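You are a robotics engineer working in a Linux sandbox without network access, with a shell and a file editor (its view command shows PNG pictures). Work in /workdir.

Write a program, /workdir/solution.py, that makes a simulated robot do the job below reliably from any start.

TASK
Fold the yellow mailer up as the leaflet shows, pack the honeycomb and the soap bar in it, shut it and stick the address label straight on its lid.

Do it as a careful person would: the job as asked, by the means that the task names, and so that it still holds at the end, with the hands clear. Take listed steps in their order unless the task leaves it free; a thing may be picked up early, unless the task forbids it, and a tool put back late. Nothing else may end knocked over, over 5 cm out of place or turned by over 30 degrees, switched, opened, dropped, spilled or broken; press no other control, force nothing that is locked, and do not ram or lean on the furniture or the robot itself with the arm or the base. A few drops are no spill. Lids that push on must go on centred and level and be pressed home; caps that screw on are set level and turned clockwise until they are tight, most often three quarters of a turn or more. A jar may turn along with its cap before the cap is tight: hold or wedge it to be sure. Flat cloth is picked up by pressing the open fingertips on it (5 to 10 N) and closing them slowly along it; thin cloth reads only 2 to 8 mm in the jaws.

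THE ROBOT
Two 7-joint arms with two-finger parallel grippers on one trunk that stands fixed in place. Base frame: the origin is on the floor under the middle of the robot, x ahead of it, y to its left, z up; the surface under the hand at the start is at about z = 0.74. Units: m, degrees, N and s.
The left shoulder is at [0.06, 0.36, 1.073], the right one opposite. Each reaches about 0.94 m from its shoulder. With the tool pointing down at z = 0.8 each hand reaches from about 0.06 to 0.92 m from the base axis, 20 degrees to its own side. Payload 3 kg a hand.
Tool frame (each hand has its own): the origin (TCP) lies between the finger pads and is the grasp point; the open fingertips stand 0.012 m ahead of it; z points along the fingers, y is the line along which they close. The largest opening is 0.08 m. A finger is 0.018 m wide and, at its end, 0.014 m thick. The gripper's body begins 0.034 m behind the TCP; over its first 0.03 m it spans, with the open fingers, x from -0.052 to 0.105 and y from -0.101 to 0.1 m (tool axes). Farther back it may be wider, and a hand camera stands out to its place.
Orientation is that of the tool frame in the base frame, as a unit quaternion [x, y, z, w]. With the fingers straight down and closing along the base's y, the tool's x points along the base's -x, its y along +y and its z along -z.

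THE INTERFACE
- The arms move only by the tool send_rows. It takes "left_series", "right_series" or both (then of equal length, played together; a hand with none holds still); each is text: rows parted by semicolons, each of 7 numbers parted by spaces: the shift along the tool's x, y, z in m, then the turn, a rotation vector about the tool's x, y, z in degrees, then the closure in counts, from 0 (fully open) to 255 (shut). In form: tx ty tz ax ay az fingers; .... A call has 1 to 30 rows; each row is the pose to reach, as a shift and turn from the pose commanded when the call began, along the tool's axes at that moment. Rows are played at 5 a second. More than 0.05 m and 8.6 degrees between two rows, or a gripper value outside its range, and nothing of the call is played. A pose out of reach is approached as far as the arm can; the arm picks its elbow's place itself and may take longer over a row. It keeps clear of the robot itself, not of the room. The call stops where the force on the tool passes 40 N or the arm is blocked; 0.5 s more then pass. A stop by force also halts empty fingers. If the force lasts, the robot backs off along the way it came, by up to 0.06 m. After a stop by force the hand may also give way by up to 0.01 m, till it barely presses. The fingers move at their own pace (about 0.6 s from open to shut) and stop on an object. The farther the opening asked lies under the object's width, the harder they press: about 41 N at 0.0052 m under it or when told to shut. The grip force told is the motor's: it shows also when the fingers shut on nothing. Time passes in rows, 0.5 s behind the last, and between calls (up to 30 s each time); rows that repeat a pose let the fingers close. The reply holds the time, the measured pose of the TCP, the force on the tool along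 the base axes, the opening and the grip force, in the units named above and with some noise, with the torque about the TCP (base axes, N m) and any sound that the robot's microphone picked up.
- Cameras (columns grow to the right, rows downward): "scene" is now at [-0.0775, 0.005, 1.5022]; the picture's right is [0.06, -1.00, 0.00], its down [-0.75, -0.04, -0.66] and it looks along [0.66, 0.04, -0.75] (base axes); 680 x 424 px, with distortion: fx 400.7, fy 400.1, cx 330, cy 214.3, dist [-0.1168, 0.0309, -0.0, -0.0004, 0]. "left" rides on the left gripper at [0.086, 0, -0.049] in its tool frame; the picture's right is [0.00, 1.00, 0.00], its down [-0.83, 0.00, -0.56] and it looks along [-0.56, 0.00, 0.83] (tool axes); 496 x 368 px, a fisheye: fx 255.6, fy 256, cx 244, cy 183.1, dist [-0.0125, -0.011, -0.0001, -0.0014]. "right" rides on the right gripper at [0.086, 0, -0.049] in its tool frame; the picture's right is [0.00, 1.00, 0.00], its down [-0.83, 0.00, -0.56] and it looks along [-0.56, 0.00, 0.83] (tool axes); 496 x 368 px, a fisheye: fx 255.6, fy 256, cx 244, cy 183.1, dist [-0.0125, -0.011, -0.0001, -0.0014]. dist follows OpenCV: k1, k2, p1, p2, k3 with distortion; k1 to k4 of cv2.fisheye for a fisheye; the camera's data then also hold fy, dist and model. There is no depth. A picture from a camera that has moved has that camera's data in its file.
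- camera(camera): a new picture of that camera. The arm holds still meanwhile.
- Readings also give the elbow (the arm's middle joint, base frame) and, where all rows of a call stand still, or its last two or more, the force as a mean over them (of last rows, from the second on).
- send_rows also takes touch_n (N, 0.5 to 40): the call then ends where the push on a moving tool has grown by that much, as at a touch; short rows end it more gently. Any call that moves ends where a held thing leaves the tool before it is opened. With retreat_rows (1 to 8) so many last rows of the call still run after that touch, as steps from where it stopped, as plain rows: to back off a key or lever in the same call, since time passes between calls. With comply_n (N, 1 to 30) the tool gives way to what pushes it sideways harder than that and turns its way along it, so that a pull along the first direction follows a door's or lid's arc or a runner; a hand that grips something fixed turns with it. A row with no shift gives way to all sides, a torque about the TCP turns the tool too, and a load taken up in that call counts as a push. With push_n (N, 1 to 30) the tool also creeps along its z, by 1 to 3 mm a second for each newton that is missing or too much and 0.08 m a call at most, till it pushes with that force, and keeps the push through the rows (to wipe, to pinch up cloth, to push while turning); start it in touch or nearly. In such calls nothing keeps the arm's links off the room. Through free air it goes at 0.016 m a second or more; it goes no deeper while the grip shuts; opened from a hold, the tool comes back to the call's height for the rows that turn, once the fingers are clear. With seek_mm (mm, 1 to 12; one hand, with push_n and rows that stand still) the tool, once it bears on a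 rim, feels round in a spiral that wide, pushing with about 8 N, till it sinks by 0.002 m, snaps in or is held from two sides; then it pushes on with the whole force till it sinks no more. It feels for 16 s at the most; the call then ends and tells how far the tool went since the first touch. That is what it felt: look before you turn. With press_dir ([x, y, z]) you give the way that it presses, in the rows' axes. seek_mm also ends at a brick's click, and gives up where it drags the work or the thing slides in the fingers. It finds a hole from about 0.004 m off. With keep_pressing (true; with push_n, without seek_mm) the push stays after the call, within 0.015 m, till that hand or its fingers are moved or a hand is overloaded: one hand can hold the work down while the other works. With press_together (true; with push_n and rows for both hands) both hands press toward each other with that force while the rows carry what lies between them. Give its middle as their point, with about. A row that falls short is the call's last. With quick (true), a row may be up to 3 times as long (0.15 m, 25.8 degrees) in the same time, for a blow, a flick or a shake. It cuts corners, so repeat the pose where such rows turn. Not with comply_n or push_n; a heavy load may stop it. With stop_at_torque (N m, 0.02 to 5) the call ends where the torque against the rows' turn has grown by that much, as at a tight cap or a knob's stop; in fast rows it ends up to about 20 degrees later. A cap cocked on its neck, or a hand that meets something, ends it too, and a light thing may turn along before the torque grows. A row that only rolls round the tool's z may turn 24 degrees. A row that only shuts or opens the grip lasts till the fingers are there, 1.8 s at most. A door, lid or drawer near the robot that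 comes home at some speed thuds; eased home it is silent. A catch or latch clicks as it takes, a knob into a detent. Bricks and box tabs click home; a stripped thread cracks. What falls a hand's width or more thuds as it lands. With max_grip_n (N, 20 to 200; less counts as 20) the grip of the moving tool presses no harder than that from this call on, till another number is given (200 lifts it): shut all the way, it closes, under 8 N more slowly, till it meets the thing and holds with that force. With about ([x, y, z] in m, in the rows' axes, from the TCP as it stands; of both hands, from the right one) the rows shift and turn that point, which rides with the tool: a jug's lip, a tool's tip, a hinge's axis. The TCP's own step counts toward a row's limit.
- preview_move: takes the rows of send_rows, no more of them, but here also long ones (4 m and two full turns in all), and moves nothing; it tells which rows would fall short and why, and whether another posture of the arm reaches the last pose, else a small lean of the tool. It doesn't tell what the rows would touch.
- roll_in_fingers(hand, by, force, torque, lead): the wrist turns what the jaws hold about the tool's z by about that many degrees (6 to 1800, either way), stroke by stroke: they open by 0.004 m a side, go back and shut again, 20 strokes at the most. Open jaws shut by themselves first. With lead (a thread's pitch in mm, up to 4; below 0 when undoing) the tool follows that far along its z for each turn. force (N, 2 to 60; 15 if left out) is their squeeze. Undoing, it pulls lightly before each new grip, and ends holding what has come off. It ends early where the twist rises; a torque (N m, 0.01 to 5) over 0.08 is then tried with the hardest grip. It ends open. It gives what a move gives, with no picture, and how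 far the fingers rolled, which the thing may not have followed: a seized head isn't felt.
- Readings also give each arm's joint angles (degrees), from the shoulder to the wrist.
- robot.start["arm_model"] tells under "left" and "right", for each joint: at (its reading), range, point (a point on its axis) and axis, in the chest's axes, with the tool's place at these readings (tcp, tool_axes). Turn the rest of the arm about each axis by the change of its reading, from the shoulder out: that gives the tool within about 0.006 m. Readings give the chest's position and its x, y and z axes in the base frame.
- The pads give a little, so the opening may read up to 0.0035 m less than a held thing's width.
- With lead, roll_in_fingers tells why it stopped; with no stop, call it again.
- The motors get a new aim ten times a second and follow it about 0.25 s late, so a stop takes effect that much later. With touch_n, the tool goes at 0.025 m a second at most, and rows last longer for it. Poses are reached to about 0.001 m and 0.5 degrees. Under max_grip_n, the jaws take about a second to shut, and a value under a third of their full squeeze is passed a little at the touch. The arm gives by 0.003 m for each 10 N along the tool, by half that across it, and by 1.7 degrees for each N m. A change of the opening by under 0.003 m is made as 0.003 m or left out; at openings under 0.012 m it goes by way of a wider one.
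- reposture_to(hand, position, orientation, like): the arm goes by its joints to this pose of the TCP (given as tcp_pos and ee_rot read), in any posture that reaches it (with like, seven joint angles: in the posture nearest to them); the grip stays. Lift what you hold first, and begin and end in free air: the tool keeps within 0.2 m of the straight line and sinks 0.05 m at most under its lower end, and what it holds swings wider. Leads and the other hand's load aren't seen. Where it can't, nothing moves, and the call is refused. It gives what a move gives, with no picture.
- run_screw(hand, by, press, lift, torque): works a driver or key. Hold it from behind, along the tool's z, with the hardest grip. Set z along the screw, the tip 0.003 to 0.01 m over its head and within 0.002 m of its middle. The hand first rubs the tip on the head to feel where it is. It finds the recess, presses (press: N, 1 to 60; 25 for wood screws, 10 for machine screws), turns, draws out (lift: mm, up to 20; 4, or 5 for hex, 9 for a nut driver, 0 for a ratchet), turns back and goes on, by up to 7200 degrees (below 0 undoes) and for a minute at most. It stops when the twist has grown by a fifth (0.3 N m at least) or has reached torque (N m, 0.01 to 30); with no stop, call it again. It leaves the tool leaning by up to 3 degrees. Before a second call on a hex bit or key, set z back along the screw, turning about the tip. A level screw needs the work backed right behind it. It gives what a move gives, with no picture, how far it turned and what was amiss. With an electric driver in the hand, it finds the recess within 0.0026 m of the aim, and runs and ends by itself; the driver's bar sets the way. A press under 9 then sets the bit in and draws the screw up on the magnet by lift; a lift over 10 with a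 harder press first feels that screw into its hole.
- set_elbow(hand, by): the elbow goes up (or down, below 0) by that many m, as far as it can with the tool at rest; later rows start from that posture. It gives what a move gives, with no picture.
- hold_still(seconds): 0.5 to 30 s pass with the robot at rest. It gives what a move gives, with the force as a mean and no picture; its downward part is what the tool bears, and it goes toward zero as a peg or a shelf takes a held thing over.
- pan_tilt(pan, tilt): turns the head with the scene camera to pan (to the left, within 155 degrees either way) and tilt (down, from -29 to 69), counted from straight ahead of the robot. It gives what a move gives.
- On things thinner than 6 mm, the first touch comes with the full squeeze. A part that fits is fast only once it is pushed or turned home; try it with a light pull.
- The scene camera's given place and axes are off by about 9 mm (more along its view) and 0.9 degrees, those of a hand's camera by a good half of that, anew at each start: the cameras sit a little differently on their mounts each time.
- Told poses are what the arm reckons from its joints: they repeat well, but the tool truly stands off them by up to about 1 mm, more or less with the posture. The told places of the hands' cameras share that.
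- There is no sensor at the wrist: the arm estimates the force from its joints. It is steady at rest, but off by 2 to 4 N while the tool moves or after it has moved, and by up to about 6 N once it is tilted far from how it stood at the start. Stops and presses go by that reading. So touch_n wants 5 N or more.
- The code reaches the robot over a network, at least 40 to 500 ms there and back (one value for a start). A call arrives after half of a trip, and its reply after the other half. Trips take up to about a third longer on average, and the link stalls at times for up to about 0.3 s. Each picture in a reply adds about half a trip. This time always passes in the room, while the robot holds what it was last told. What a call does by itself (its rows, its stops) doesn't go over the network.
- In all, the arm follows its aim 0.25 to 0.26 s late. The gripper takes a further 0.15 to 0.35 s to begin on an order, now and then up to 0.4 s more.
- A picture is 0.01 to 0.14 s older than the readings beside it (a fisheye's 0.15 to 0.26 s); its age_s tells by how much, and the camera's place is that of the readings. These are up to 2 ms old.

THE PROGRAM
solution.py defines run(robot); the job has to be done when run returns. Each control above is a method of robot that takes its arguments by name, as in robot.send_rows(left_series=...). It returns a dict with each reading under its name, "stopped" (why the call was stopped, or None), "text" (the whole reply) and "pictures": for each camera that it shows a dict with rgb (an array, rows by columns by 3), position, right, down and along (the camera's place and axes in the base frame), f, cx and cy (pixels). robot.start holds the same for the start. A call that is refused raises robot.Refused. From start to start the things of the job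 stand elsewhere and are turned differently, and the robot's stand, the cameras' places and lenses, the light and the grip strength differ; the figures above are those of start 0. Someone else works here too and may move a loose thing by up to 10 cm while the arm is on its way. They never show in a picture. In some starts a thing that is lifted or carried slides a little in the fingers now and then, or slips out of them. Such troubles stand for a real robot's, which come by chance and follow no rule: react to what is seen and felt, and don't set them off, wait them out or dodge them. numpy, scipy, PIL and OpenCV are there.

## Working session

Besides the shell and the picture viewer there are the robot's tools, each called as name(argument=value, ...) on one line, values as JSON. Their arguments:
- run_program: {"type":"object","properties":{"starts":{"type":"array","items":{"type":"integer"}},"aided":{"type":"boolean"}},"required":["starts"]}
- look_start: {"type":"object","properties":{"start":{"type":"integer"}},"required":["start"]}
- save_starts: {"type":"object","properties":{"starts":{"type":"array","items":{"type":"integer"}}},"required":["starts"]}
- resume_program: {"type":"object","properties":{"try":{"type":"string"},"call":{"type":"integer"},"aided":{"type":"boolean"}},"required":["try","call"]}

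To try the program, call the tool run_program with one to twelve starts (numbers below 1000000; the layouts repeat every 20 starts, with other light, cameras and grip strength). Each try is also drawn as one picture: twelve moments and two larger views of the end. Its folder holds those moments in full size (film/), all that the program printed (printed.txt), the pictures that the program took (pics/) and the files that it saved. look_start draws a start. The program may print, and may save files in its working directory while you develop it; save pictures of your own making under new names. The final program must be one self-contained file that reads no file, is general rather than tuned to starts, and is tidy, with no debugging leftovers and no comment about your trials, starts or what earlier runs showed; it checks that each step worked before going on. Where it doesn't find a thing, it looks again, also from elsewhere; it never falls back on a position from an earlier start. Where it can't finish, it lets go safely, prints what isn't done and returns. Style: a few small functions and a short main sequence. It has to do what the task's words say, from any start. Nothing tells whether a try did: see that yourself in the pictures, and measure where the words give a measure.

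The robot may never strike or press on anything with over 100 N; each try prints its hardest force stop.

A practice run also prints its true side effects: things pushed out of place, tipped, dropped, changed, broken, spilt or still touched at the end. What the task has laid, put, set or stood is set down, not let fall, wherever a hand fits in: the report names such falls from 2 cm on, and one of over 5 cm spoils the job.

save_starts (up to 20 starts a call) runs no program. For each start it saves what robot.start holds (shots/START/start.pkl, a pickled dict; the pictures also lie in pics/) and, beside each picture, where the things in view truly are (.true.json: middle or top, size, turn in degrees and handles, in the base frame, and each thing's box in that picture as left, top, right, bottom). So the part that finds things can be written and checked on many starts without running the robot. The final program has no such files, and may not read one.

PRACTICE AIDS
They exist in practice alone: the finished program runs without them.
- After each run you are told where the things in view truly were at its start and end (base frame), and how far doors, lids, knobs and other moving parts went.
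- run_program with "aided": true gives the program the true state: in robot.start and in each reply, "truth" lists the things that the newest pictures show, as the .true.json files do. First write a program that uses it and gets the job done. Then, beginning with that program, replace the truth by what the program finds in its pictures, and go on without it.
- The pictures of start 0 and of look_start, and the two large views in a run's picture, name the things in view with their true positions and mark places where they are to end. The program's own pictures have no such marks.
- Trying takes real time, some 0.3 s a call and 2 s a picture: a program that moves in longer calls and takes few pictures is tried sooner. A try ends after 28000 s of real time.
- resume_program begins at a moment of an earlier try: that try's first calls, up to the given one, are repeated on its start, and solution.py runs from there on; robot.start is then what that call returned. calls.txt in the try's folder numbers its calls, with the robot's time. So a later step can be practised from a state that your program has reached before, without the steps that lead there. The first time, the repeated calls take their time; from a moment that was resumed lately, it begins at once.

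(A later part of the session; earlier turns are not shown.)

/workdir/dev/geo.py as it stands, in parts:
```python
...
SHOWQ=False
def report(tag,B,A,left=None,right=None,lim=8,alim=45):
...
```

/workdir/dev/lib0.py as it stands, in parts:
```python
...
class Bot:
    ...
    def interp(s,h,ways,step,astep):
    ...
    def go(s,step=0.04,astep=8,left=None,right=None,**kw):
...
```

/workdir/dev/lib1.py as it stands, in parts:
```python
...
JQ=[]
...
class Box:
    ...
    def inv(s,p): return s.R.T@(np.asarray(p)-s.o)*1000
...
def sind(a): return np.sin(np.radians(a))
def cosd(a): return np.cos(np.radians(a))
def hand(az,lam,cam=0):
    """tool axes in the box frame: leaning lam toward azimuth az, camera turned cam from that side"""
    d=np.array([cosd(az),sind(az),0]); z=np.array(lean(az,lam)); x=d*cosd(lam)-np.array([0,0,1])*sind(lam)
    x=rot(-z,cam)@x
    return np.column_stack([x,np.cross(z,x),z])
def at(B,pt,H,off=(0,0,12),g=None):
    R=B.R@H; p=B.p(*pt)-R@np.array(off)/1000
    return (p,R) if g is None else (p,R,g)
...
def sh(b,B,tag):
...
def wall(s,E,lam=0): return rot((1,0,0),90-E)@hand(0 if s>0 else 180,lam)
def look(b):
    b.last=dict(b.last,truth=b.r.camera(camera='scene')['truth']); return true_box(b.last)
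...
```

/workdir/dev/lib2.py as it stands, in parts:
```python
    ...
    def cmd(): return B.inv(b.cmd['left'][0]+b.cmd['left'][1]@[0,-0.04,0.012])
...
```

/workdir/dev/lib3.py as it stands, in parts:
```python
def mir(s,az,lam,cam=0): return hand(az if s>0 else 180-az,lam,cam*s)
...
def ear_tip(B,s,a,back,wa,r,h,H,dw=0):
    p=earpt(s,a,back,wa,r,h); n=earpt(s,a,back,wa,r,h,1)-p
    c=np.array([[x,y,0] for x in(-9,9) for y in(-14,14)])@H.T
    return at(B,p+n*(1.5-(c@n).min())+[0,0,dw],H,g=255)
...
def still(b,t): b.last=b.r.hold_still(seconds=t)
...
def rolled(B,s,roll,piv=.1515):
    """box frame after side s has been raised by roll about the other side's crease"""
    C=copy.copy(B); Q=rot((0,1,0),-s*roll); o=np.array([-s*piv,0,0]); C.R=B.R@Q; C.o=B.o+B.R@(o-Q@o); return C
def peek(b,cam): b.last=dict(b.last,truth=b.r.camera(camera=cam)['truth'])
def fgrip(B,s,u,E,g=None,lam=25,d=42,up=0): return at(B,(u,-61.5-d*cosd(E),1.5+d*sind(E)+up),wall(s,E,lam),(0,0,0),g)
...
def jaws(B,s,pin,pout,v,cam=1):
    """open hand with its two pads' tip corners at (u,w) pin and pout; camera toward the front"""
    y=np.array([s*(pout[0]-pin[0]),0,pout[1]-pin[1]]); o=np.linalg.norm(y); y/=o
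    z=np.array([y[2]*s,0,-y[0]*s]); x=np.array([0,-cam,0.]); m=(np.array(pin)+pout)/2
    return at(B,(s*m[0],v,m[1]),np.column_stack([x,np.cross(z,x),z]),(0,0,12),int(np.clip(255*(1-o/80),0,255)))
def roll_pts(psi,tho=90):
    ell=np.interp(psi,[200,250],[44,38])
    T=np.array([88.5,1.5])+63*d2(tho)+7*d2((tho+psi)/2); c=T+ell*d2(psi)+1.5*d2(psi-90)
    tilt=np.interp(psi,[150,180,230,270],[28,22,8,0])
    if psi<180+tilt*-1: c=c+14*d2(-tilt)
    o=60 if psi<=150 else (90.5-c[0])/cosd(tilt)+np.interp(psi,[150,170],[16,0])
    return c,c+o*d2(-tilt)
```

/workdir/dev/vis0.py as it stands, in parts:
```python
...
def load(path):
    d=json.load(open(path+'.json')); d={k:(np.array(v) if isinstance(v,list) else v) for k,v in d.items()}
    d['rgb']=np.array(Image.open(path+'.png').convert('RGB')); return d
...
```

```bash
cd /workdir
cat dev/g7.py; cat dev/e20.py; cat dev/e21.py; cat dev/e19.py; python3 -c "
import pickle
m=pickle.load(open('shots/0/start.pkl','rb'))['arm_model']
print(m['left']['range'],m['right']['range'])
import json
for t in json.load(open('shots/0/pics/000_scene.true.json')):
    if 'mailer ' not in t['name']: print(t)
"
```

```text
exec(open('/workdir/dev/geo.py').read()); exec(open('/workdir/dev/lib2.py').read()); exec(open('/workdir/dev/lib3.py').read())
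B=Box(0.47,0.13,-90); SHOWQ=True
for psi,tho,E in ((75,58,63),(100,72,63),(130,85,63),(150,88,63),(165,90,90),(180,90,90),(210,90,90),(240,90,90),(270,90,90)):
    a,c=roll_pts(psi,tho); R=jaws(B,1,a,c,-5); o=80*(1-R[2]/255)
    print(np.round(a),np.round(c),round(o))
    report('psi%d'%psi,B,{'F':E,'B':64 if psi<200 else 90,'rfe':90,'rbe':90,'Ro':tho,'Rt':(psi-tho)/2,'Ri':(psi-tho)/2,'rw':44},(hold_pose(B,-1,E),3),(R,o),lim=6,alim=50)
def run(robot):
    b=Bot(robot); b.grip['left']=255; b.grip['right']=255
    B=Box(0.47,0.13,-90); s=1
    def fl(th,roll,lam,out=0):
        C=rolled(B,s,roll); lb=lam+roll; e=np.array([88.5+(130+out)*cosd(th),1.5+(130+out)*sind(th)])
        k=max(90-lb,th); c=e-18*np.array([cosd(k),sind(k)])
        return at(C,(s*c[0],-10,c[1]),mir(s,0,lb),(-9,0,12),255)
    def hp(roll,E=63): return hold_pose(rolled(B,s,roll),-s,E,0,255)
    p,R,_=fl(0,12,30,20)
    b.go(right=[at(B,(300,20,220),hand(0,22))],left=[hp(0)])
    b.go(step=0.01,astep=2,left=[hp(12)],right=[(p+[0,0,0.07],R)]); peek(b,'scene'); sh(b,B,'rolled')
    b.go(step=0.01,right=[(p,R),fl(0,12,30)]); sh(b,B,'under')
    for a,z in ((0,20),(20,40),(40,60),(60,80),(80,100)):
        T=np.linspace(a,z,9)[1:]; ro=np.interp(T,[0,5,35],[12,12,0]); la=np.interp(T,[0,60,100],[30,30,15])
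        b.go(left=[hp(r) for r in ro],right=[fl(t,r,l,-t/20) for t,r,l in zip(T,ro,la)]); sh(b,B,'th%d'%z)
    peek(b,'left'); sh(b,B,'end')
def run(robot):
    b=Bot(robot); b.grip['left']=255; b.grip['right']=255
    B=Box(0.47,0.13,-90); s=1
    def hp(E=63): return fgrip(B,-1,-55,E,255,25,44)
    def rp(psi,tho=90): return jaws(B,1,*roll_pts(psi,tho),0)
    b.go(step=0.02,right=[at(B,(130,-10,105),hand(0,25)),at(B,(190,-10,100),hand(0,25)),at(B,(230,-10,110),hand(0,25))]); sh(b,B,'off')
    b.go(right=[rp(40,40)[:2]+(64,)]); sh(b,B,'turned')
    b.go(step=0.015,right=[rp(p,t) for p,t in ((60,52),(80,62),(100,72),(115,79),(130,85),(140,87),(150,88))]); sh(b,B,'150')
    b.go(step=0.01,right=[rp(160),rp(170),rp(170)]); sh(b,B,'170')
    b.go(astep=3,left=[hp(89)]); sh(b,B,'F90')
    for psi in (180,190,200,215,230,245,258,270):
        b.go(step=0.005,right=[rp(psi)]*2); sh(b,B,'%d o%.0f f%.0f'%(psi,b.last['right_opening']*1000,b.last['right_finger_force']))
    peek(b,'left'); peek(b,'right'); sh(b,B,'end')
def run(robot):
    b=Bot(robot); b.grip['left']=255
    B=Box(0.47,0.06,-90); s=35.6
    EE=lambda x:60+x*.4
    b.go(left=[gp(B,s,135,EE(135),dr=4)]); still(b,8)
    b.go(step=0.02,left=[gp(B,s,x,EE(x),dr=2) for x in range(130,-1,-5)]); sh(b,B,'down')
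    b.go(left=[gp(B,s,0,112)]); still(b,4); sh(b,B,'F112')
    b.go(left=[gp(B,s,0,63)]); b.go(left=[gp(B,s,0,63,190)]*4); sh(b,B,'open')
    b.go(step=0.01,left=[hold_pose(B,-1,63,0,190)]); sh(b,B,'slid')
    b.go(left=[hold_pose(B,-1,63,0,255)]*3); sh(b,B,'shut')
    b.last=dict(b.last,truth=b.r.camera(camera='right')['truth'])
    front_ear(b,B,1,63)
    back_ear(b,B,1,66)
    look(b); sh(b,B,'end')
[[-164.0, 164.0], [-99.0, 99.0], [-164.0, 164.0], [6.0, 174.0], [-164.0, 164.0], [-33.0, 179.0], [-209.0, 119.0]] [[-164.0, 164.0], [-99.0, 99.0], [-164.0, 164.0], [6.0, 174.0], [-164.0, 164.0], [-33.0, 179.0], [-209.0, 119.0]]Traceback (most recent call last):
  File "<string>", line 7, in <module>
    if 'mailer ' not in t['name']: print(t)
                        ~^^^^^^^^
TypeError: string indices must be integers, not 'str'
```

```bash
cd /workdir; cat > dev/g8.py <<'E'
exec(open('/workdir/dev/geo.py').read()); exec(open('/workdir/dev/lib2.py').read()); exec(open('/workdir/dev/lib3.py').read())
B=Box(0.47,0.15,-90); SHOWQ=True
K=np.array([(-12,54,34,0,40),(25,54,34,0,40),(60,48,36,-15,35),(90,46,40,-42,26),(115,45,42,-62,20),(135,45,43,-72,18)])
def e(s,a,wa=86):
    r,h,az,lam=[np.interp(a,K[:,0],K[:,i]) for i in (1,2,3,4)]
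    return ear_tip(B,s,a,True,wa,r,h,mir(s,az,lam))
for Bk in (86,):
  for a in (-12,5,25,45,60,75,90,105,120,135):
    print(np.round(B.inv(e(1,a)[0]+e(1,a)[1][:,2]*.012)),end=' ')
    report('B%d a%d'%(Bk,a),B,{'F':63,'B':Bk,'rbe':max(a,0)},(fgrip(B,-1,-55,63),3),(e(1,a),0),lim=10,alim=50)
for a in (-12,25,60,90,120,135):
    report('L a%d'%a,B,{'F':90,'B':86,'lbe':max(a,0),'lfe':0,'rbe':70},(e(-1,a),0),(fgrip(B,1,80,90,lam=8,d=29),3),lim=10,alim=50)
E
python3 dev/g8.py; python3 -c "
import json
d=json.load(open('shots/0/pics/000_scene.true.json'))
print(type(d),list(d)[:5])
for t in (d['things'] if 'things' in d else []):
    if 'mailer ' not in t['name']: print(t)
"
```

```text
[134.  91.  34.] B86 a-12: l[-65,49,58,153,-161,20,41] l.body/F 2 l.body/lfe 5 l.cam/lfe 5 l.fin/F 0 l.fin/lfe 9 r[-25,64,52,119,-34,8,-53] r.conn/rw 7 r.cam/table 10 r.fin/rbe 5 | 
[140.  75.  35.] B86 a5: l[-65,49,58,153,-161,20,41] l.body/F 2 l.body/lfe 5 l.cam/lfe 5 l.fin/F 0 l.fin/lfe 9 r[-27,63,52,122,-39,7,-50] r.conn/rw 7 r.fin/rbe -1 | 
[141.  57.  36.] B86 a25: l[-65,49,58,153,-161,20,41] l.body/F 2 l.body/lfe 5 l.cam/lfe 5 l.fin/F 0 l.fin/lfe 9 r[-28,63,51,124,-46,6,-43] r.conn/rw 7 r.fin/rbe -0 | 
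[133.  40.  38.] B86 a45: l[-65,49,58,153,-161,20,41] l.body/F 2 l.body/lfe 5 l.cam/lfe 5 l.fin/F 0 l.fin/lfe 9 r[-27,64,51,122,-84,7,1] r.fin/rbe 0 | 
[124.  31.  40.] B86 a60: l[-65,49,58,153,-161,20,41] l.body/F 2 l.body/lfe 5 l.cam/lfe 5 l.fin/F 0 l.fin/lfe 9 r[-26,63,52,121,-99,11,24] r.fin/rbe 0 | 
[113.  23.  42.] B86 a75: l[-65,49,58,153,-161,20,41] l.body/F 2 l.body/lfe 5 l.cam/lfe 5 l.fin/F 0 l.fin/lfe 9 r[-24,60,55,122,-108,21,48] r.fin/rbe 0 | 
[102.  18.  45.] B86 a90: l[-65,49,58,153,-161,20,41] l.body/F 2 l.body/lfe 5 l.cam/lfe 5 l.fin/F 0 l.fin/lfe 9 r[-21,59,58,122,-106,32,63] r.fin/rbe 0 | 
[89. 16. 46.] B86 a105: l[-65,49,58,153,-161,20,41] l.body/F 2 l.body/lfe 5 l.cam/lfe 5 l.fin/F 0 l.fin/lfe 9 r[-17,58,59,121,-100,39,72] r.fin/rbe 0 | 
[77. 17. 47.] B86 a120: l[-65,49,58,153,-161,20,41] l.body/F 2 l.body/lfe 5 l.cam/lfe 5 l.fin/F 0 l.fin/lfe 9 r[-13,58,60,118,-95,45,80] r.fin/rbe 0 | body-body 40 conn-body 44
[64. 22. 47.] B86 a135: l[-65,49,58,153,-161,20,41] l.body/F 2 l.body/lfe 5 l.cam/lfe 5 l.fin/F 0 l.fin/lfe 9 r[-9,57,58,114,-90,47,85] r.fin/rbe 0 | body-body 22 fin-body 45
L a-12: l[-62,52,55,133,-5,24,-102] l.conn/lw 7 l.cam/table 10 l.fin/lbe 5 r[-12,59,58,122,-75,41,5] r.body/F -0 r.body/rfe 1 r.body/rbe 0 r.fin/F 0 r.fin/rfe 0 | 
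L a25: l[-67,50,57,139,-6,22,-102] l.conn/lw 7 l.fin/lbe -0 r[-12,59,58,122,-75,41,5] r.body/F -0 r.body/rfe 1 r.body/rbe 0 r.fin/F 0 r.fin/rfe 0 | 
L a60: l[-69,50,54,148,-40,6,-60] l.fin/lbe 0 r[-12,59,58,122,-75,41,5] r.body/F -0 r.body/rfe 1 r.body/rbe 0 r.fin/F 0 r.fin/rfe 0 | 
L a90: l[-68,50,56,144,-109,15,34] l.fin/lbe 0 r[-12,59,58,122,-75,41,5] r.body/F -0 r.body/rfe 1 r.body/rbe 0 r.fin/F 0 r.fin/rfe 0 | 
L a120: l[-63,47,62,145,-107,29,64] l.fin/lbe 0 r[-12,59,58,122,-75,41,5] r.body/F -0 r.body/rfe 1 r.body/rbe 0 r.fin/F 0 r.fin/rfe 0 | body-conn 30 body-l7 45
L a135: l[-59,47,63,144,-104,33,71] l.fin/lbe 0 r[-12,59,58,122,-75,41,5] r.body/F -0 r.body/rfe 1 r.body/rbe 0 r.fin/F 0 r.fin/rfe 0 | body-conn 16 body-l7 33
<class 'dict'> ['time_s', 'things']
{'name': 'yellow mailer', 'centre': [0.515, 0.03, 0.741], 'size': [0.176, 0.123, 0.003], 'yaw': -97.0, 'tilt': 0, 'foot_top_z': [0.74, 0.743], 'box': [296, 206, 380, 258]}
{'name': 'honeycomb', 'centre': [0.651, 0.3, 0.75], 'size': [0.088, 0.055, 0.021], 'yaw': 115.0, 'tilt': 0, 'foot_top_z': [0.74, 0.761], 'box': [219, 170, 257, 197]}
{'name': 'soap bar', 'centre': [0.652, 0.439, 0.749], 'size': [0.07, 0.045, 0.018], 'yaw': 99.0, 'tilt': 0, 'foot_top_z': [0.74, 0.758], 'box': [172, 172, 201, 191]}
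{'name': 'address label', 'centre': [0.5, -0.268, 0.815], 'size': [0.1, 0.1, 0.0], 'yaw': -104.0, 'tilt': 0, 'foot_top_z': [0.814, 0.816], 'box': [450, 200, 499, 244]}
```

```bash
cd /workdir; cat >> dev/lib3.py <<'E'
KB=np.array([(-12,54,34,0,39),(25,54,34,0,39),(60,48,36,-15,35),(90,46,40,-42,26),(115,45,42,-62,20),(135,45,43,-72,18)])
def be_pose(B,s,a,wa):
    r,h,az,lam=[np.interp(a,KB[:,0],KB[:,i]) for i in (1,2,3,4)]
    return ear_tip(B,s,a,True,wa,r,h,mir(s,az,lam))
def back_ear(b,B,s,wa0,wa1,top=120):
    h='right' if s>0 else 'left'
    def e(a): return be_pose(B,s,a,np.interp(a,[0,70],[wa0,wa1]))
    p,R,g=e(-14); d=B.R@np.array([s*0.04,0,0])
    b.go(**{h:[(p+d+[0,0,0.08],R,255),(p+d,R)]}); b.go(step=0.01,**{h:[(p,R)]}); sh(b,B,'be in')
    b.go(step=0.01,**{h:[e(a) for a in range(-5,56,10)]}); sh(b,B,'be55')
    b.go(step=0.01,**{h:[e(a) for a in range(65,96,10)]}); sh(b,B,'be95')
    b.go(step=0.01,**{h:[e(a) for a in range(100,top+1,5)]}); still(b,5); sh(b,B,'be')
    p,R,g=e(85)
    b.go(step=0.015,**{h:[e(a) for a in range(top-10,84,-10)]+[(p+d*.6,R),(p+d+[0,0,0.09],R)]}); sh(b,B,'be off')
def heel(B,s,dv=0,w=30.5,g=None,E=92.5,lam=10,u=80): return at(B,(s*u,-60.3+dv,w),wall(s,E,lam),(0,0,0),g)
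E
cat > dev/e24.py <<'E'
def run(robot):
    b=Bot(robot); b.grip['left']=255; b.grip['right']=255; JQ.append('right')
    B=Box(0.47,0.15,-90)
    b.go(step=0.015,left=[fgrip(B,-1,-55,63,d=44,up=1),fgrip(B,-1,-55,63,d=44)]); look(b); sh(b,B,'moved')
    back_ear(b,B,1,63,78,130)
    peek(b,'scene'); sh(b,B,'seen')
    b.go(left=[fgrip(B,-1,-55,90,d=44)],right=[heel(B,1,32,100,10)]); 
    b.go(step=0.01,right=[heel(B,1,32,42)]); sh(b,B,'above')
    b.go(step=0.002,right=[heel(B,1,32,34)]); sh(b,B,'land')
    for dv,w in ((22,33),(12,32),(0,30.5)):
        b.go(step=0.003,right=[heel(B,1,dv,w)]); sh(b,B,'drag%d'%dv)
    b.go(right=[heel(B,1,g=255)]*6); sh(b,B,'shut'); print(b.last['right_opening'])
    b.go(left=[fgrip(B,-1,-55,90,150,d=44)]*4+[fgrip(B,-1,-55,90,d=44,up=80)]); peek(b,'left'); peek(b,'scene'); sh(b,B,'free')
E
cat dev/lib0.py dev/lib1.py dev/lib2.py dev/lib3.py dev/e24.py > solution.py; ls runs | tail -8; sed -n 60,66p runs/036_start0/calls.txt | cut -c1-150
```

```text
037_start0
038_start0
039_start0
040_start0
041_start10
041_start20
041_start6
042_start1
60 107.5 s send_rows
61 108.9 s send_rows
62 110.6 s send_rows
63 110.7 s camera
64 112.9 s send_rows
65 117.5 s send_rows
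66 119.8 s send_rows
```

resume_program(try="036_start0", call=63, aided=true)

```text
start 0: the program ran to its end; ended at 151 s after 20 calls; force stops 0; side effects: hp box front is still touched; hp box right front ear is still touched; hp box right back ear is still touched; picture: runs/043_start0/film.png
truly, at the start (base frame, m): yellow mailer middle [0.515, 0.03, 0.741], turned -97.0 degrees; honeycomb middle [0.651, 0.3, 0.75], turned 115.0 degrees; yellow mailer inside top [0.519, 0.029, 0.743], turned -97.0 degrees; soap bar middle [0.652, 0.439, 0.749], turned 99.0 degrees; address label middle [0.5, -0.268, 0.815], turned -104.0 degrees; yellow mailer left inner wall middle [0.539, 0.218, 0.741], turned to 0.0 degrees (shut 90.0, open 0.0); yellow mailer left wall top middle [0.535, 0.184, 0.741], turned to 0.0 degrees (shut 90.0, open 0.0); yellow mailer left outer wall middle [0.53, 0.149, 0.741], turned to 0.0 degrees (shut 90.0, open 0.0); yellow mailer right front ear middle [0.409, -0.069, 0.741], turned to -0.0 degrees (shut 90.0, open 0.0); yellow mailer left front ear middle [0.438, 0.153, 0.741], turned to -0.0 degrees (shut 90.0, open 0.0); yellow mailer right outer wall middle [0.499, -0.089, 0.741], turned to 0.0 degrees (shut 90.0, open 0.0); yellow mailer front wall middle [0.423, 0.042, 0.741], turned to 0.0 degrees (shut 90.0, open 0.0); yellow mailer left back ear middle [0.62, 0.13, 0.741], turned to 0.0 degrees (shut 90.0, open 0.0); yellow mailer right wall top middle [0.494, -0.124, 0.741], turned to 0.0 degrees (shut 90.0, open 0.0); yellow mailer right inner wall middle [0.49, -0.158, 0.741], turned to 0.0 degrees (shut 90.0, open 0.0); yellow mailer right back ear middle [0.591, -0.093, 0.741], turned to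 0.0 degrees (shut 90.0, open 0.0)
truly, at the end (base frame, m): yellow mailer middle [0.472, 0.149, 0.742], turned -90.0 degrees; honeycomb middle [0.651, 0.3, 0.75], turned 115.0 degrees; yellow mailer inside top [0.476, 0.149, 0.744], turned -90.0 degrees; address label middle [0.5, -0.268, 0.815], turned -104.0 degrees; yellow mailer right front ear middle [0.41, 0.037, 0.772], turned to -1.3 degrees (shut 90.0, open 0.0); yellow mailer front wall middle [0.411, 0.149, 0.773], turned to 91.3 degrees (shut 90.0, open 0.0); yellow mailer right outer wall middle [0.472, 0.029, 0.742], turned to 0.7 degrees (shut 90.0, open 0.0); yellow mailer right back ear middle [0.508, 0.056, 0.772], turned to 74.0 degrees (shut 90.0, open 0.0); yellow mailer right wall top middle [0.472, -0.006, 0.742], turned to -0.0 degrees (shut 90.0, open 0.0); yellow mailer left front ear middle [0.412, 0.262, 0.773], turned to -0.0 degrees (shut 90.0, open 0.0); yellow mailer right inner wall middle [0.471, -0.04, 0.742], turned to -0.0 degrees (shut 90.0, open 0.0); yellow mailer left lid wing middle [0.537, 0.248, 0.867], turned to 0.3 degrees (shut 90.0, open 0.0); yellow mailer lid middle [0.537, 0.148, 0.865], turned to -0.1 degrees (shut 90.0, open 0.0); yellow mailer back wall middle [0.534, 0.149, 0.774], turned to 88.5 degrees (shut 90.0, open 0.0); yellow mailer left outer wall middle [0.472, 0.269, 0.743], turned to 0.2 degrees (shut 90.0, open 0.0); yellow mailer right lid wing middle [0.536, 0.048, 0.865], turned to 0.2 degrees (shut 90.0, open 0.0)
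truly, parts that move: yellow mailer left inner wall turns from 90 (shut) to 0 (open) degrees: 0 at the start, 0 to 0 on the way, -0 at the end; yellow mailer left wall top turns from 90 (shut) to 0 (open) degrees: 0 at the start, -0.1 to 0 on the way, -0.1 at the end; yellow mailer left outer wall turns from 90 (shut) to 0 (open) degrees: 0 at the start, -0.6 to 0.2 on the way, 0.2 at the end; yellow mailer right front ear turns from 90 (shut) to 0 (open) degrees: -0 at the start, -2 to -0 on the way, -1.3 at the end; yellow mailer left front ear turns from 90 (shut) to 0 (open) degrees: -0 at the start, -0 to -0 on the way, -0 at the end; yellow mailer right outer wall turns from 90 (shut) to 0 (open) degrees: 0 at the start, 0 to 0.7 on the way, 0.7 at the end; yellow mailer front wall turns from 90 (shut) to 0 (open) degrees: 0 at the start, -21.6 to 112.2 on the way, 91.3 at the end; yellow mailer left back ear turns from 90 (shut) to 0 (open) degrees: 0 at the start, -0.1 to 0.1 on the way, 0.1 at the end
moved   l e[0,0,0] F[1,2,2] r e[0,0,0] F[2,0,1] F=62 B=65 Ro=1 | [0.469, 0.149, 0.743] y-90 t1
      q [-80, 50, 88, 131, -37, 50, -59]
be in   l e[0,0,0] F[0,1,2] r e[1,1,-2] F[2,0,0] F=62 B=65 Ro=1 | [0.469, 0.149, 0.743] y-90 t1
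      q [-26, 70, 53, 114, -47, 13, -45]
be55    l e[0,0,0] F[-1,-1,3] r e[1,2,-2] F[2,1,1] F=65 B=77 rbe=50 Ro=1 | [0.469, 0.149, 0.747] y-89 t2
      q [-9, 47, 36, 128, -43, -9, -20]
be95    l e[0,0,0] F[-1,-1,0] r e[1,2,-1] F[3,-2,1] F=63 B=72 rbe=93 Ro=1 | [0.469, 0.149, 0.745] y-89 t0
      q [42, 32, 0, 131, -5, -8, 4]
be      l e[0,0,0] F[-2,0,1] r e[0,1,-1] F[2,-2,2] F=62 B=68 rbe=125 Ro=1 | [0.469, 0.149, 0.743] y-89 t1
      q [66, 35, -18, 122, 7, 8, 25]
be off  l e[0,0,0] F[-1,-1,2] r e[0,1,-2] F[2,-2,0] F=62 rbe=72 Ro=1 | [0.469, 0.149, 0.743] y-90 t1
      q [9, 18, 26, 141, -16, -3, -4]
seen    l e[0,0,0] F[-1,-1,2] r e[0,1,-2] F[2,-2,0] F=62 rbe=72 Ro=1 | [0.469, 0.149, 0.743] y-90 t1
      q [9, 18, 26, 141, -16, -3, -4]
above   l e[0,0,0] F[0,-1,0] r e[0,1,-2] F[3,0,-1] F=89 B=66 rbe=72 | [0.471, 0.149, 0.743] y-90 t1
      q [11, 39, 33, 122, -31, 22, -24]
land    l e[0,0,0] F[0,-1,0] r e[0,3,3] F[2,0,8] F=89 B=65 rbe=71 Ro=0 | [0.471, 0.149, 0.743] y-90 t1
      q [13, 39, 31, 123, -32, 20, -22]
drag22  l e[0,0,0] F[1,-1,0] r e[0,2,2] F[2,-2,8] F=89 B=74 rbe=73 Ro=0 | [0.471, 0.149, 0.743] y-90 t1
      q [14, 38, 30, 124, -33, 19, -21]
drag12  l e[0,0,0] F[0,-1,0] r e[0,1,1] F[1,-1,7] F=89 B=84 rbe=73 Ro=0 | [0.471, 0.149, 0.743] y-90 t1
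      q [14, 38, 30, 125, -33, 18, -20]
drag0   l e[0,-1,-1] F[-1,-3,-2] r e[0,3,0] F[2,2,3] F=90 B=91 rbe=73 Ro=1 | [0.47, 0.149, 0.742] y-90 t1
      q [14, 38, 31, 126, -33, 18, -20]
shut    l e[0,0,-1] F[-2,2,-2] r e[0,1,1] F[2,-1,3] F=91 B=89 rfe=-2 rbe=74 Ro=1 | [0.47, 0.15, 0.742] y-89 t1
      q [14, 38, 31, 126, -33, 18, -20]
0.0029
free    l e[0,0,0] F[-1,-3,2] r e[-1,1,1] F[1,-3,4] F=91 B=88 rfe=-1 rbe=74 Ro=1 | [0.472, 0.149, 0.742] y-90 t0
      q [15, 38, 30, 126, -33, 17, -20]
```

```bash
cd /workdir
cat > dev/g9.py <<'E'
exec(open('/workdir/dev/geo.py').read()); exec(open('/workdir/dev/lib2.py').read()); exec(open('/workdir/dev/lib3.py').read())
B=Box(0.47,0.15,-90); SHOWQ=False
def flt(s): 
    return s
for az,lam in ((-45,25),(-35,30),(-55,25)):
  for a in (-12,45,90,120,135):
    H=mir(-1,az,lam); e=ear_tip(B,-1,a,False,91,44,42,H)
    report('F az%d a%d'%(az,a),B,{'F':91,'B':88,'lbe':75,'lfe':max(a,0)},(e,0),(heel(B,1),3),lim=0.01,alim=60)
    report('      ',B,{'F':91,'B':88,'lbe':75,'lfe':max(a,0)},(e,0),None,lim=10)
for az,lam in ((-72,18),(-60,24),(-55,30)):
    a=133;e=ear_tip(B,-1,a,True,88,45,43,mir(-1,az,lam))
    report('B az%d'%az,B,None,(e,0),(heel(B,1),3),lim=0.01,alim=60)
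    report('      ',B,{'F':91,'B':88,'lbe':a,'lfe':0},(e,0),None,lim=12)
for psi,tho in ((130,85),(165,90),(180,90),(210,90),(240,90),(270,90)):
    a,c=roll_pts(psi,tho); R=jaws(B,-1,a,c,0); o=80*(1-R[2]/255)
    report('psi%d'%psi,B,None,(R,o),(heel(B,1),3),lim=6,alim=70)
    report('      ',B,{'F':91,'B':88,'lbe':90,'lfe':90,'Lo':tho,'Lt':(psi-tho)/2,'Li':(psi-tho)/2},(R,o),None,lim=8)
E
python3 dev/g9.py
```

```text
F az-45 a-12: r.fin/F -1 r.fin/rfe -1 | 
      : l.fin/lfe 9
F az-45 a45: l.fin/lfe 0 r.fin/F -1 r.fin/rfe -1 | 
      : l.fin/lfe 0
F az-45 a90: r.fin/F -1 r.fin/rfe -1 | 
      : l.fin/lfe 0 l.fin/lbe 10
F az-45 a120: l.fin/lfe -1 r.fin/F -1 r.fin/rfe -1 | body-conn 49
      : l.fin/lfe -1
F az-45 a135: l.fin/lfe -1 r.fin/F -1 r.fin/rfe -1 | body-conn 39
      : l.fin/F 7 l.fin/lfe -1
F az-35 a-12: r.fin/F -1 r.fin/rfe -1 | 
      : l.fin/lfe 9
F az-35 a45: r.fin/F -1 r.fin/rfe -1 | 
      : l.fin/lfe 1
F az-35 a90: r.fin/F -1 r.fin/rfe -1 | 
      : l.fin/lfe 0 l.fin/lbe 8
F az-35 a120: l.fin/lfe -1 r.fin/F -1 r.fin/rfe -1 | 
      : l.fin/F 10 l.fin/lfe -1
F az-35 a135: l.fin/lfe -1 r.fin/F -1 r.fin/rfe -1 | 
      : l.body/F 9 l.fin/F 6 l.fin/lfe -1
F az-55 a-12: r.fin/F -1 r.fin/rfe -1 | 
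      : l.fin/lfe 10
F az-55 a45: r.fin/F -1 r.fin/rfe -1 | 
      : l.fin/lfe 0
F az-55 a90: l.fin/lfe -1 r.fin/F -1 r.fin/rfe -1 | body-conn 60
      : l.fin/lfe -1
F az-55 a120: l.fin/lfe -1 r.fin/F -1 r.fin/rfe -1 | body-conn 34
      : l.fin/lfe -1
F az-55 a135: l.fin/lfe -1 r.fin/F -1 r.fin/rfe -1 | body-conn 24 body-l7 51
      : l.fin/F 8 l.fin/lfe -1
B az-72: | body-conn 17 body-l7 35
      : l.conn/lid 9 l.conn/lw 12 l.fin/lbe 0
B az-60: | body-conn 21 body-l7 40
      : l.body/lw 12 l.cam/lfe 4 l.fin/lbe 1
B az-55: | body-conn 24 body-l7 48
      : l.body/F 12 l.body/lw 10 l.cam/lfe -1 l.fin/lbe 1
psi130: | 
      : l.fin/Li 0
psi165: | body-conn 60
      : l.fin/Lo 4 l.fin/Lt 6 l.fin/Li 0
psi180: | body-conn 47 body-l7 52
      : l.fin/lfe 5 l.fin/lbe 4 l.fin/Lo 1 l.fin/Lt 6 l.fin/Li 0
psi210: | body-conn 33 body-l7 47
      : l.fin/lfe 4 l.fin/lbe 4 l.fin/Lo 1 l.fin/Lt 7 l.fin/Li 0
psi240: | body-conn 32 body-l7 46
      : l.fin/lfe 4 l.fin/lbe 4 l.fin/Lo 1 l.fin/Lt 5 l.fin/Li 1
psi270: | body-conn 32 body-l7 44
      : l.body/Lo 7 l.body/Lt 7 l.body/Li 7 l.fin/lfe 4 l.fin/lbe 4 l.fin/Lo 1 l.fin/Lt 1 l.fin/Li 0
```

```bash
cd /workdir; cat >> dev/lib3.py <<'E'
def side(s): return 'right' if s>0 else 'left'
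def front_ear(b,B,s,wa,top=130):
    h=side(s); H=mir(s,-38,28)
    def e(a,dw=0,r=44): return ear_tip(B,s,a,False,wa,r,42,H,dw)
    b.go(**{h:[at(B,(s*175,-95,130),H,g=255),e(-15,50),e(-15)]})
    b.go(step=0.01,**{h:[e(a) for a in range(-5,top-5,10)]+[e(top)]}); still(b,5); sh(b,B,'fe')
    b.go(step=0.015,**{h:[e(a) for a in range(top-10,55,-10)]+[e(55,80)]}); sh(b,B,'fe off')
def lift_flap(b,B,s,hp,piv=.1515,top=75,ro0=14,la0=34):
    h,o=side(s),side(-s)
    def fl(th,roll,lam,out=0):
        C=rolled(B,s,roll,piv); lb=lam+roll; e=np.array([88.5+(130+out)*cosd(th),1.5+(130+out)*sind(th)])
        k=max(90-lb,th); c=e-18*np.array([cosd(k),sind(k)])
        return at(C,(s*c[0],-10,c[1]),mir(s,0,lb),(-9,0,12),255)
    p,R,_=fl(0,ro0,la0,20)
    b.go(**{h:[(p+[0,0,0.07],R,255)]})
    b.go(step=0.01,astep=2,**{o:[hp(rolled(B,s,ro0,piv))]}); sh(b,B,'rolled')
    b.go(step=0.01,**{h:[(p,R),fl(0,ro0,la0)]}); sh(b,B,'under')
    for a,z in ((0,15),(15,30),(30,top)):
        T=np.linspace(a,z,int((z-a)/2.5)+1)[1:]; ro=np.interp(T,[0,5,35],[ro0,ro0,0]); la=np.interp(T,[0,60,100],[la0,30,15])
        b.go(**{o:[hp(rolled(B,s,r,piv)) for r in ro],h:[fl(t,r,l,-t/20) for t,r,l in zip(T,ro,la)]}); sh(b,B,'th%d'%z)
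    still(b,3)
    b.go(step=0.02,**{h:[fl(t,0,30) for t in range(top-10,20,-10)]+[(fl(25,0,30,25)[0]+[0,0,0.0],fl(25,0,30)[1])]}); sh(b,B,'flap off')
def roll_in(b,B,s):
    h=side(s)
    def rp(psi,tho=90): return jaws(B,s,*roll_pts(psi,tho),0)
    p,R,g=rp(35,35)
    b.go(**{h:[(p+B.R@[s*0.03,0,0],R,64),(p,R)]}); sh(b,B,'turned')
    b.go(step=0.015,**{h:[rp(p,t) for p,t in ((48,44),(60,52),(80,62),(100,72),(115,79),(130,85),(140,87),(150,88))]}); sh(b,B,'150')
    for psi in (165,180,195,210,225,240,255,270):
        b.go(step=0.005,**{h:[rp(psi-7),rp(psi),rp(psi)]}); sh(b,B,'%d o%.0f f%.0f'%(psi,b.last[h+'_opening']*1000,b.last[h+'_finger_force']))
E
cat > dev/e25.py <<'E'
def run(robot):
    b=Bot(robot); b.grip['left']=255; b.grip['right']=255
    B=Box(0.471,0.15,-90); b.cmd['right']=heel(Box(0.47,0.15,-90),1)
    b.go(left=[at(B,(-170,-40,140),hand(180,25))])
    back_ear(b,B,-1,88,88,133)
    front_ear(b,B,-1,91,133)
    peek(b,'scene'); sh(b,B,'ears')
    lift_flap(b,B,-1,lambda C:heel(C,1,g=255),top=85)
    peek(b,'scene'); sh(b,B,'flap')
    roll_in(b,B,-1)
    peek(b,'scene'); peek(b,'right'); sh(b,B,'end')
E
cat dev/lib0.py dev/lib1.py dev/lib2.py dev/lib3.py dev/e25.py > solution.py; tail -3 runs/043_start0/calls.txt
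```

```text
81 151.0 s send_rows
82 151.1 s camera
83 151.3 s camera
```

resume_program(try="043_start0", call=81, aided=true)

```text
start 0: the program ran to its end; ended at 229 s after 35 calls; force stops 2, the hardest at 43 N; side effects: hp box front is still touched; hp box right front ear is still touched; hp box left front ear is still touched; picture: runs/044_start0/film.png
truly, at the start (base frame, m): yellow mailer middle [0.515, 0.03, 0.741], turned -97.0 degrees; honeycomb middle [0.651, 0.3, 0.75], turned 115.0 degrees; yellow mailer inside top [0.519, 0.029, 0.743], turned -97.0 degrees; soap bar middle [0.652, 0.439, 0.749], turned 99.0 degrees; address label middle [0.5, -0.268, 0.815], turned -104.0 degrees; yellow mailer left inner wall middle [0.539, 0.218, 0.741], turned to 0.0 degrees (shut 90.0, open 0.0); yellow mailer left wall top middle [0.535, 0.184, 0.741], turned to 0.0 degrees (shut 90.0, open 0.0); yellow mailer left outer wall middle [0.53, 0.149, 0.741], turned to 0.0 degrees (shut 90.0, open 0.0); yellow mailer right front ear middle [0.409, -0.069, 0.741], turned to -0.0 degrees (shut 90.0, open 0.0); yellow mailer left front ear middle [0.438, 0.153, 0.741], turned to -0.0 degrees (shut 90.0, open 0.0); yellow mailer right outer wall middle [0.499, -0.089, 0.741], turned to 0.0 degrees (shut 90.0, open 0.0); yellow mailer front wall middle [0.423, 0.042, 0.741], turned to 0.0 degrees (shut 90.0, open 0.0); yellow mailer left back ear middle [0.62, 0.13, 0.741], turned to 0.0 degrees (shut 90.0, open 0.0); yellow mailer right wall top middle [0.494, -0.124, 0.741], turned to 0.0 degrees (shut 90.0, open 0.0); yellow mailer right inner wall middle [0.49, -0.158, 0.741], turned to 0.0 degrees (shut 90.0, open 0.0);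 yellow mailer right back ear middle [0.591, -0.093, 0.741], turned to 0.0 degrees (shut 90.0, open 0.0)
truly, at the end (base frame, m): yellow mailer middle [0.47, 0.15, 0.741], turned -88.0 degrees; yellow mailer inside top [0.474, 0.15, 0.743], turned -88.0 degrees; address label middle [0.5, -0.268, 0.815], turned -104.0 degrees; yellow mailer right front ear middle [0.413, 0.035, 0.772], turned to -1.7 degrees (shut 90.0, open 0.0); yellow mailer left front ear middle [0.433, 0.241, 0.771], turned to 74.2 degrees (shut 90.0, open 0.0); yellow mailer left outer wall middle [0.466, 0.27, 0.742], turned to 0.1 degrees (shut 90.0, open 0.0); yellow mailer left back ear middle [0.536, 0.265, 0.771], turned to 0.1 degrees (shut 90.0, open 0.0); yellow mailer left wall top middle [0.465, 0.304, 0.743], turned to 22.2 degrees (shut 90.0, open 0.0); yellow mailer front wall middle [0.41, 0.148, 0.773], turned to 91.8 degrees (shut 90.0, open 0.0); yellow mailer right outer wall middle [0.475, 0.03, 0.742], turned to 0.5 degrees (shut 90.0, open 0.0); yellow mailer right wall top middle [0.476, -0.005, 0.742], turned to 1.2 degrees (shut 90.0, open 0.0); yellow mailer left inner wall middle [0.464, 0.336, 0.756], turned to -0.2 degrees (shut 90.0, open 0.0); yellow mailer right back ear middle [0.519, 0.056, 0.777], turned to 66.9 degrees (shut 90.0, open 0.0); yellow mailer back wall middle [0.54, 0.152, 0.772], turned to 74.8 degrees (shut 90.0, open 0.0); yellow mailer left lid wing middle [0.56, 0.254, 0.861], turned to 0.7 degrees (shut 90.0, open 0.0); yellow mailer right inner wall middle [0.477, -0.039, 0.744], turned to 1.3 degrees (shut 90.0, open 0.0)
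truly, parts that move: yellow mailer left inner wall turns from 90 (shut) to 0 (open) degrees: 0 at the start, -0.2 to 13.4 on the way, -0.2 at the end; yellow mailer left wall top turns from 90 (shut) to 0 (open) degrees: 0 at the start, -0.1 to 33.8 on the way, 22.2 at the end; yellow mailer left outer wall turns from 90 (shut) to 0 (open) degrees: 0 at the start, -1.3 to 2.3 on the way, 0.1 at the end; yellow mailer right front ear turns from 90 (shut) to 0 (open) degrees: -0 at the start, -2 to 3.4 on the way, -1.7 at the end; yellow mailer left front ear turns from 90 (shut) to 0 (open) degrees: -0 at the start, -0 to 130.3 on the way, 74.2 at the end; yellow mailer right outer wall turns from 90 (shut) to 0 (open) degrees: 0 at the start, 0 to 2.3 on the way, 0.5 at the end; yellow mailer front wall turns from 90 (shut) to 0 (open) degrees: 0 at the start, 0 to 92.3 on the way, 91.8 at the end; yellow mailer left back ear turns from 90 (shut) to 0 (open) degrees: 0 at the start, 0 to 0.1 on the way, 0.1 at the end
[0.473, 0.143, 0.775] y-90 t13
th15    l e[-1,0,0] F[-1,0,0] r e[1,2,0] F[4,-2,5] F=91 lfe=76 rfe=-1 rbe=73 Lo=2 Lt=12 Li=11 Ro=2 Rt=5 Ri=2 | [0.473, 0.146, 0.765] y-90 t10
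th30    l e[-1,0,-1] F[-3,-2,-1] r e[0,2,0] F[1,-2,5] F=91 lfe=76 rfe=-1 rbe=73 Lo=2 Lt=34 Li=13 Ro=2 Rt=1 Ri=1 | [0.473, 0.148, 0.748] y-90 t3
th85    l e[-4,1,2] F[-9,-2,5] r e[2,3,1] F[8,0,8] F=91 lfe=76 rfe=3 rbe=75 Lt=26 Ro=2 Rt=1 lw=9 | [0.48, 0.143, 0.744] y-94 t2
flap off l e[-1,0,-1] F[0,-1,-1] r e[0,2,1] F[4,-1,10] F=92 B=90 rbe=69 Lo=-1 Lt=22 Ro=1 Rt=1 Ri=1 | [0.473, 0.149, 0.743] y-90 t1
flap    l e[-1,0,-1] F[0,-1,-1] r e[0,2,1] F[4,-1,10] F=92 B=90 rbe=69 Lo=-1 Lt=22 Ro=1 Rt=1 Ri=1 | [0.473, 0.149, 0.743] y-90 t1
turned  l e[0,0,-1] F[-1,-1,0] r e[0,2,1] F[2,0,8] F=92 lfe=76 rbe=69 Lo=-1 Lt=22 Ro=1 Rt=1 Ri=1 | [0.473, 0.149, 0.743] y-90 t1
150     l e[-1,0,0] F[-1,-1,2] r e[0,2,1] F[2,-1,9] F=92 lfe=76 rbe=69 Lo=-1 Lt=22 Ro=1 Rt=1 lw=1 | [0.473, 0.149, 0.743] y-90 t1
165 o57 f0 l e[-1,0,0] F[0,-1,1] r e[0,2,1] F[2,0,8] F=92 lfe=76 rbe=69 Lo=-1 Lt=22 Ro=1 Rt=1 lid=1 lw=1 | [0.473, 0.149, 0.743] y-90 t1
180 o54 f0 l e[-1,0,1] F[-1,-1,5] r e[-1,2,1] F[0,0,7] F=92 B=90 lfe=77 rbe=68 Lo=-0 Ro=1 Rt=1 lid=1 lw=1 | [0.473, 0.149, 0.742] y-90 t0
195 o54 f0 l e[-1,2,3] F[-2,0,13] r e[0,2,1] F[2,0,5] F=92 B=90 lfe=75 rbe=67 Lt=22 Ro=1 Rt=1 lw=1 | [0.472, 0.149, 0.742] y-90 t0
210 o46 f0 l e[0,2,8] F[0,0,26] r e[0,2,1] F[0,1,2] F=92 B=90 lfe=76 rbe=67 Lt=22 Ro=1 Rt=1 lw=1 | [0.472, 0.149, 0.742] y-90 t0
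225 o39 f0 l e[1,2,11] F[1,-2,36] r e[0,2,1] F[2,0,9] F=92 B=90 lfe=76 rbe=67 Lt=22 Ro=1 Rt=1 lw=1 | [0.472, 0.149, 0.741] y-90 t0
240 o30 f0 l e[0,0,0] F[-1,0,8] r e[0,0,0] F[1,0,0] F=92 B=89 lfe=76 rbe=67 Lt=22 Ro=1 Rt=1 lw=1 | [0.472, 0.148, 0.742] y-90 t0
      ! stopped in row 3 (left hand): the force on the tool passed its limit at 41 N (the readings are from after the stop); the commanded pose is now the measured one
255 o25 f1 l e[0,0,0] F[-2,1,2] r e[0,0,0] F[2,-3,1] F=91 B=78 lfe=75 rfe=-1 rbe=67 Lt=22 Ro=1 Rt=1 lw=1 | [0.472, 0.148, 0.742] y-89 t0
      ! stopped in row 4 (left hand): the force on the tool passed its limit at 43 N (the readings are from after the stop); the commanded pose is now the measured one
270 o11 f1 l e[0,-1,1] F[0,3,6] r e[0,0,0] F[4,-4,1] F=92 B=75 lfe=74 rfe=-2 rbe=67 Lt=22 Ro=0 Rt=1 | [0.47, 0.15, 0.741] y-88 t0
end     l e[0,-1,1] F[0,3,6] r e[0,0,0] F[4,-4,1] F=92 B=75 lfe=74 rfe=-2 rbe=67 Lt=22 Ro=0 Rt=1 Ri=1 lw=1 | [0.47, 0.15, 0.741] y-88 t0
```

```bash
cd /workdir; head -24 runs/044_start0/printed.txt | cut -c1-260; ls runs/044_start0/pics runs/044_start0/film; sed -n 82,100p runs/044_start0/calls.txt
```

```text
be in   l e[0,0,0] F[-1,-2,1] r e[0,2,1] F[2,-4,5] F=91 rfe=-1 rbe=74 Ro=1 | [0.472, 0.149, 0.742] y-90 t0
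      ! left hand out of reach, approached as far as the arm can: row 5 (row 5: joint 5, 6 at its end (1 is at the shoulder); short by 0.01 m and 1.0 degrees)
be55    l e[0,0,0] F[-1,-3,1] r e[0,2,1] F[1,-3,4] F=91 rfe=-1 rbe=74 Ro=1 | [0.473, 0.149, 0.742] y-90 t0
      ! left hand out of reach, approached as far as the arm can: row 3 (row 3: joint 5, 6 at its end (1 is at the shoulder); short by 0.011 m and 1.0 degrees)
be95    l e[0,0,0] F[0,-1,0] r e[0,2,1] F[2,-2,5] F=91 rfe=-1 rbe=74 Ro=1 | [0.473, 0.149, 0.742] y-90 t0
be      l e[0,-1,0] F[-1,1,1] r e[0,2,1] F[1,-2,5] F=91 B=88 rfe=-1 rbe=74 Ro=1 | [0.473, 0.149, 0.742] y-90 t0
be off  l e[0,0,0] F[-1,1,1] r e[-1,2,0] F[1,-2,6] F=91 rfe=-1 rbe=74 Ro=1 | [0.473, 0.149, 0.742] y-90 t0
fe      l e[-1,0,1] F[-4,0,-1] r e[0,2,0] F[1,-2,6] F=91 B=88 lfe=130 rfe=-1 rbe=74 Ro=1 | [0.473, 0.148, 0.742] y-90 t0
fe off  l e[-1,0,0] F[2,-1,1] r e[0,2,1] F[1,-1,6] F=91 lfe=76 rfe=-1 rbe=74 Ro=1 | [0.473, 0.148, 0.742] y-90 t0
ears    l e[-1,0,0] F[2,-1,1] r e[0,2,1] F[1,-1,6] F=91 lfe=76 rfe=-1 rbe=74 Ro=1 | [0.473, 0.148, 0.742] y-90 t0
rolled  l e[-1,0,0] F[0,0,0] r e[0,2,0] F[1,-2,4] F=91 B=88 rfe=-1 rbe=73 Ro=2 Rt=7 Ri=4 | [0.473, 0.144, 0.776] y-90 t14
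under   l e[-1,0,0] F[-3,-2,1] r e[0,2,0] F[2,-1,3] F=91 lfe=76 rfe=-1 rbe=73 Lo=2 Ro=2 Rt=7 Ri=4 | [0.473, 0.143, 0.775] y-90 t13
th15    l e[-1,0,0] F[-1,0,0] r e[1,2,0] F[4,-2,5] F=91 lfe=76 rfe=-1 rbe=73 Lo=2 Lt=12 Li=11 Ro=2 Rt=5 Ri=2 | [0.473, 0.146, 0.765] y-90 t10
th30    l e[-1,0,-1] F[-3,-2,-1] r e[0,2,0] F[1,-2,5] F=91 lfe=76 rfe=-1 rbe=73 Lo=2 Lt=34 Li=13 Ro=2 Rt=1 Ri=1 | [0.473, 0.148, 0.748] y-90 t3
th85    l e[-4,1,2] F[-9,-2,5] r e[2,3,1] F[8,0,8] F=91 lfe=76 rfe=3 rbe=75 Lt=26 Ro=2 Rt=1 lw=9 | [0.48, 0.143, 0.744] y-94 t2
flap off l e[-1,0,-1] F[0,-1,-1] r e[0,2,1] F[4,-1,10] F=92 B=90 rbe=69 Lo=-1 Lt=22 Ro=1 Rt=1 Ri=1 | [0.473, 0.149, 0.743] y-90 t1
flap    l e[-1,0,-1] F[0,-1,-1] r e[0,2,1] F[4,-1,10] F=92 B=90 rbe=69 Lo=-1 Lt=22 Ro=1 Rt=1 Ri=1 | [0.473, 0.149, 0.743] y-90 t1
turned  l e[0,0,-1] F[-1,-1,0] r e[0,2,1] F[2,0,8] F=92 lfe=76 rbe=69 Lo=-1 Lt=22 Ro=1 Rt=1 Ri=1 | [0.473, 0.149, 0.743] y-90 t1
150     l e[-1,0,0] F[-1,-1,2] r e[0,2,1] F[2,-1,9] F=92 lfe=76 rbe=69 Lo=-1 Lt=22 Ro=1 Rt=1 lw=1 | [0.473, 0.149, 0.743] y-90 t1
165 o57 f0 l e[-1,0,0] F[0,-1,1] r e[0,2,1] F[2,0,8] F=92 lfe=76 rbe=69 Lo=-1 Lt=22 Ro=1 Rt=1 lid=1 lw=1 | [0.473, 0.149, 0.743] y-90 t1
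180 o54 f0 l e[-1,0,1] F[-1,-1,5] r e[-1,2,1] F[0,0,7] F=92 B=90 lfe=77 rbe=68 Lo=-0 Ro=1 Rt=1 lid=1 lw=1 | [0.473, 0.149, 0.742] y-90 t0
195 o54 f0 l e[-1,2,3] F[-2,0,13] r e[0,2,1] F[2,0,5] F=92 B=90 lfe=75 rbe=67 Lt=22 Ro=1 Rt=1 lw=1 | [0.472, 0.149, 0.742] y-90 t0
210 o46 f0 l e[0,2,8] F[0,0,26] r e[0,2,1] F[0,1,2] F=92 B=90 lfe=76 rbe=67 Lt=22 Ro=1 Rt=1 lw=1 | [0.472, 0.149, 0.742] y-90 t0
225 o39 f0 l e[1,2,11] F[1,-2,36] r e[0,2,1] F[2,0,9] F=92 B=90 lfe=76 rbe=67 Lt=22 Ro=1 Rt=1 lw=1 | [0.472, 0.149, 0.741] y-90 t0
runs/044_start0/film:
00_111s.png
01_117s.png
02_134s.png
03_142s.png
04_151s.png
05_171s.png
06_182s.png
07_196s.png
08_209s.png
09_209s.png
10_229s.png
11_229s.png

runs/044_start0/pics:
124_scene.json
124_scene.png
136_scene.json
136_scene.png
148_scene.json
148_scene.png
149_right.json
149_right.png
82 152.3 s send_rows
83 153.1 s send_rows
84 154.8 s send_rows
85 156.0 s send_rows
86 159.1 s send_rows
87 161.2 s send_rows
88 166.8 s hold_still
89 170.7 s send_rows
90 173.0 s send_rows
91 176.7 s send_rows
92 182.3 s hold_still
93 185.7 s send_rows
94 185.8 s camera
95 187.6 s send_rows
96 189.6 s send_rows
97 192.5 s send_rows
98 194.4 s send_rows
99 196.2 s send_rows
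100 200.9 s send_rows
```

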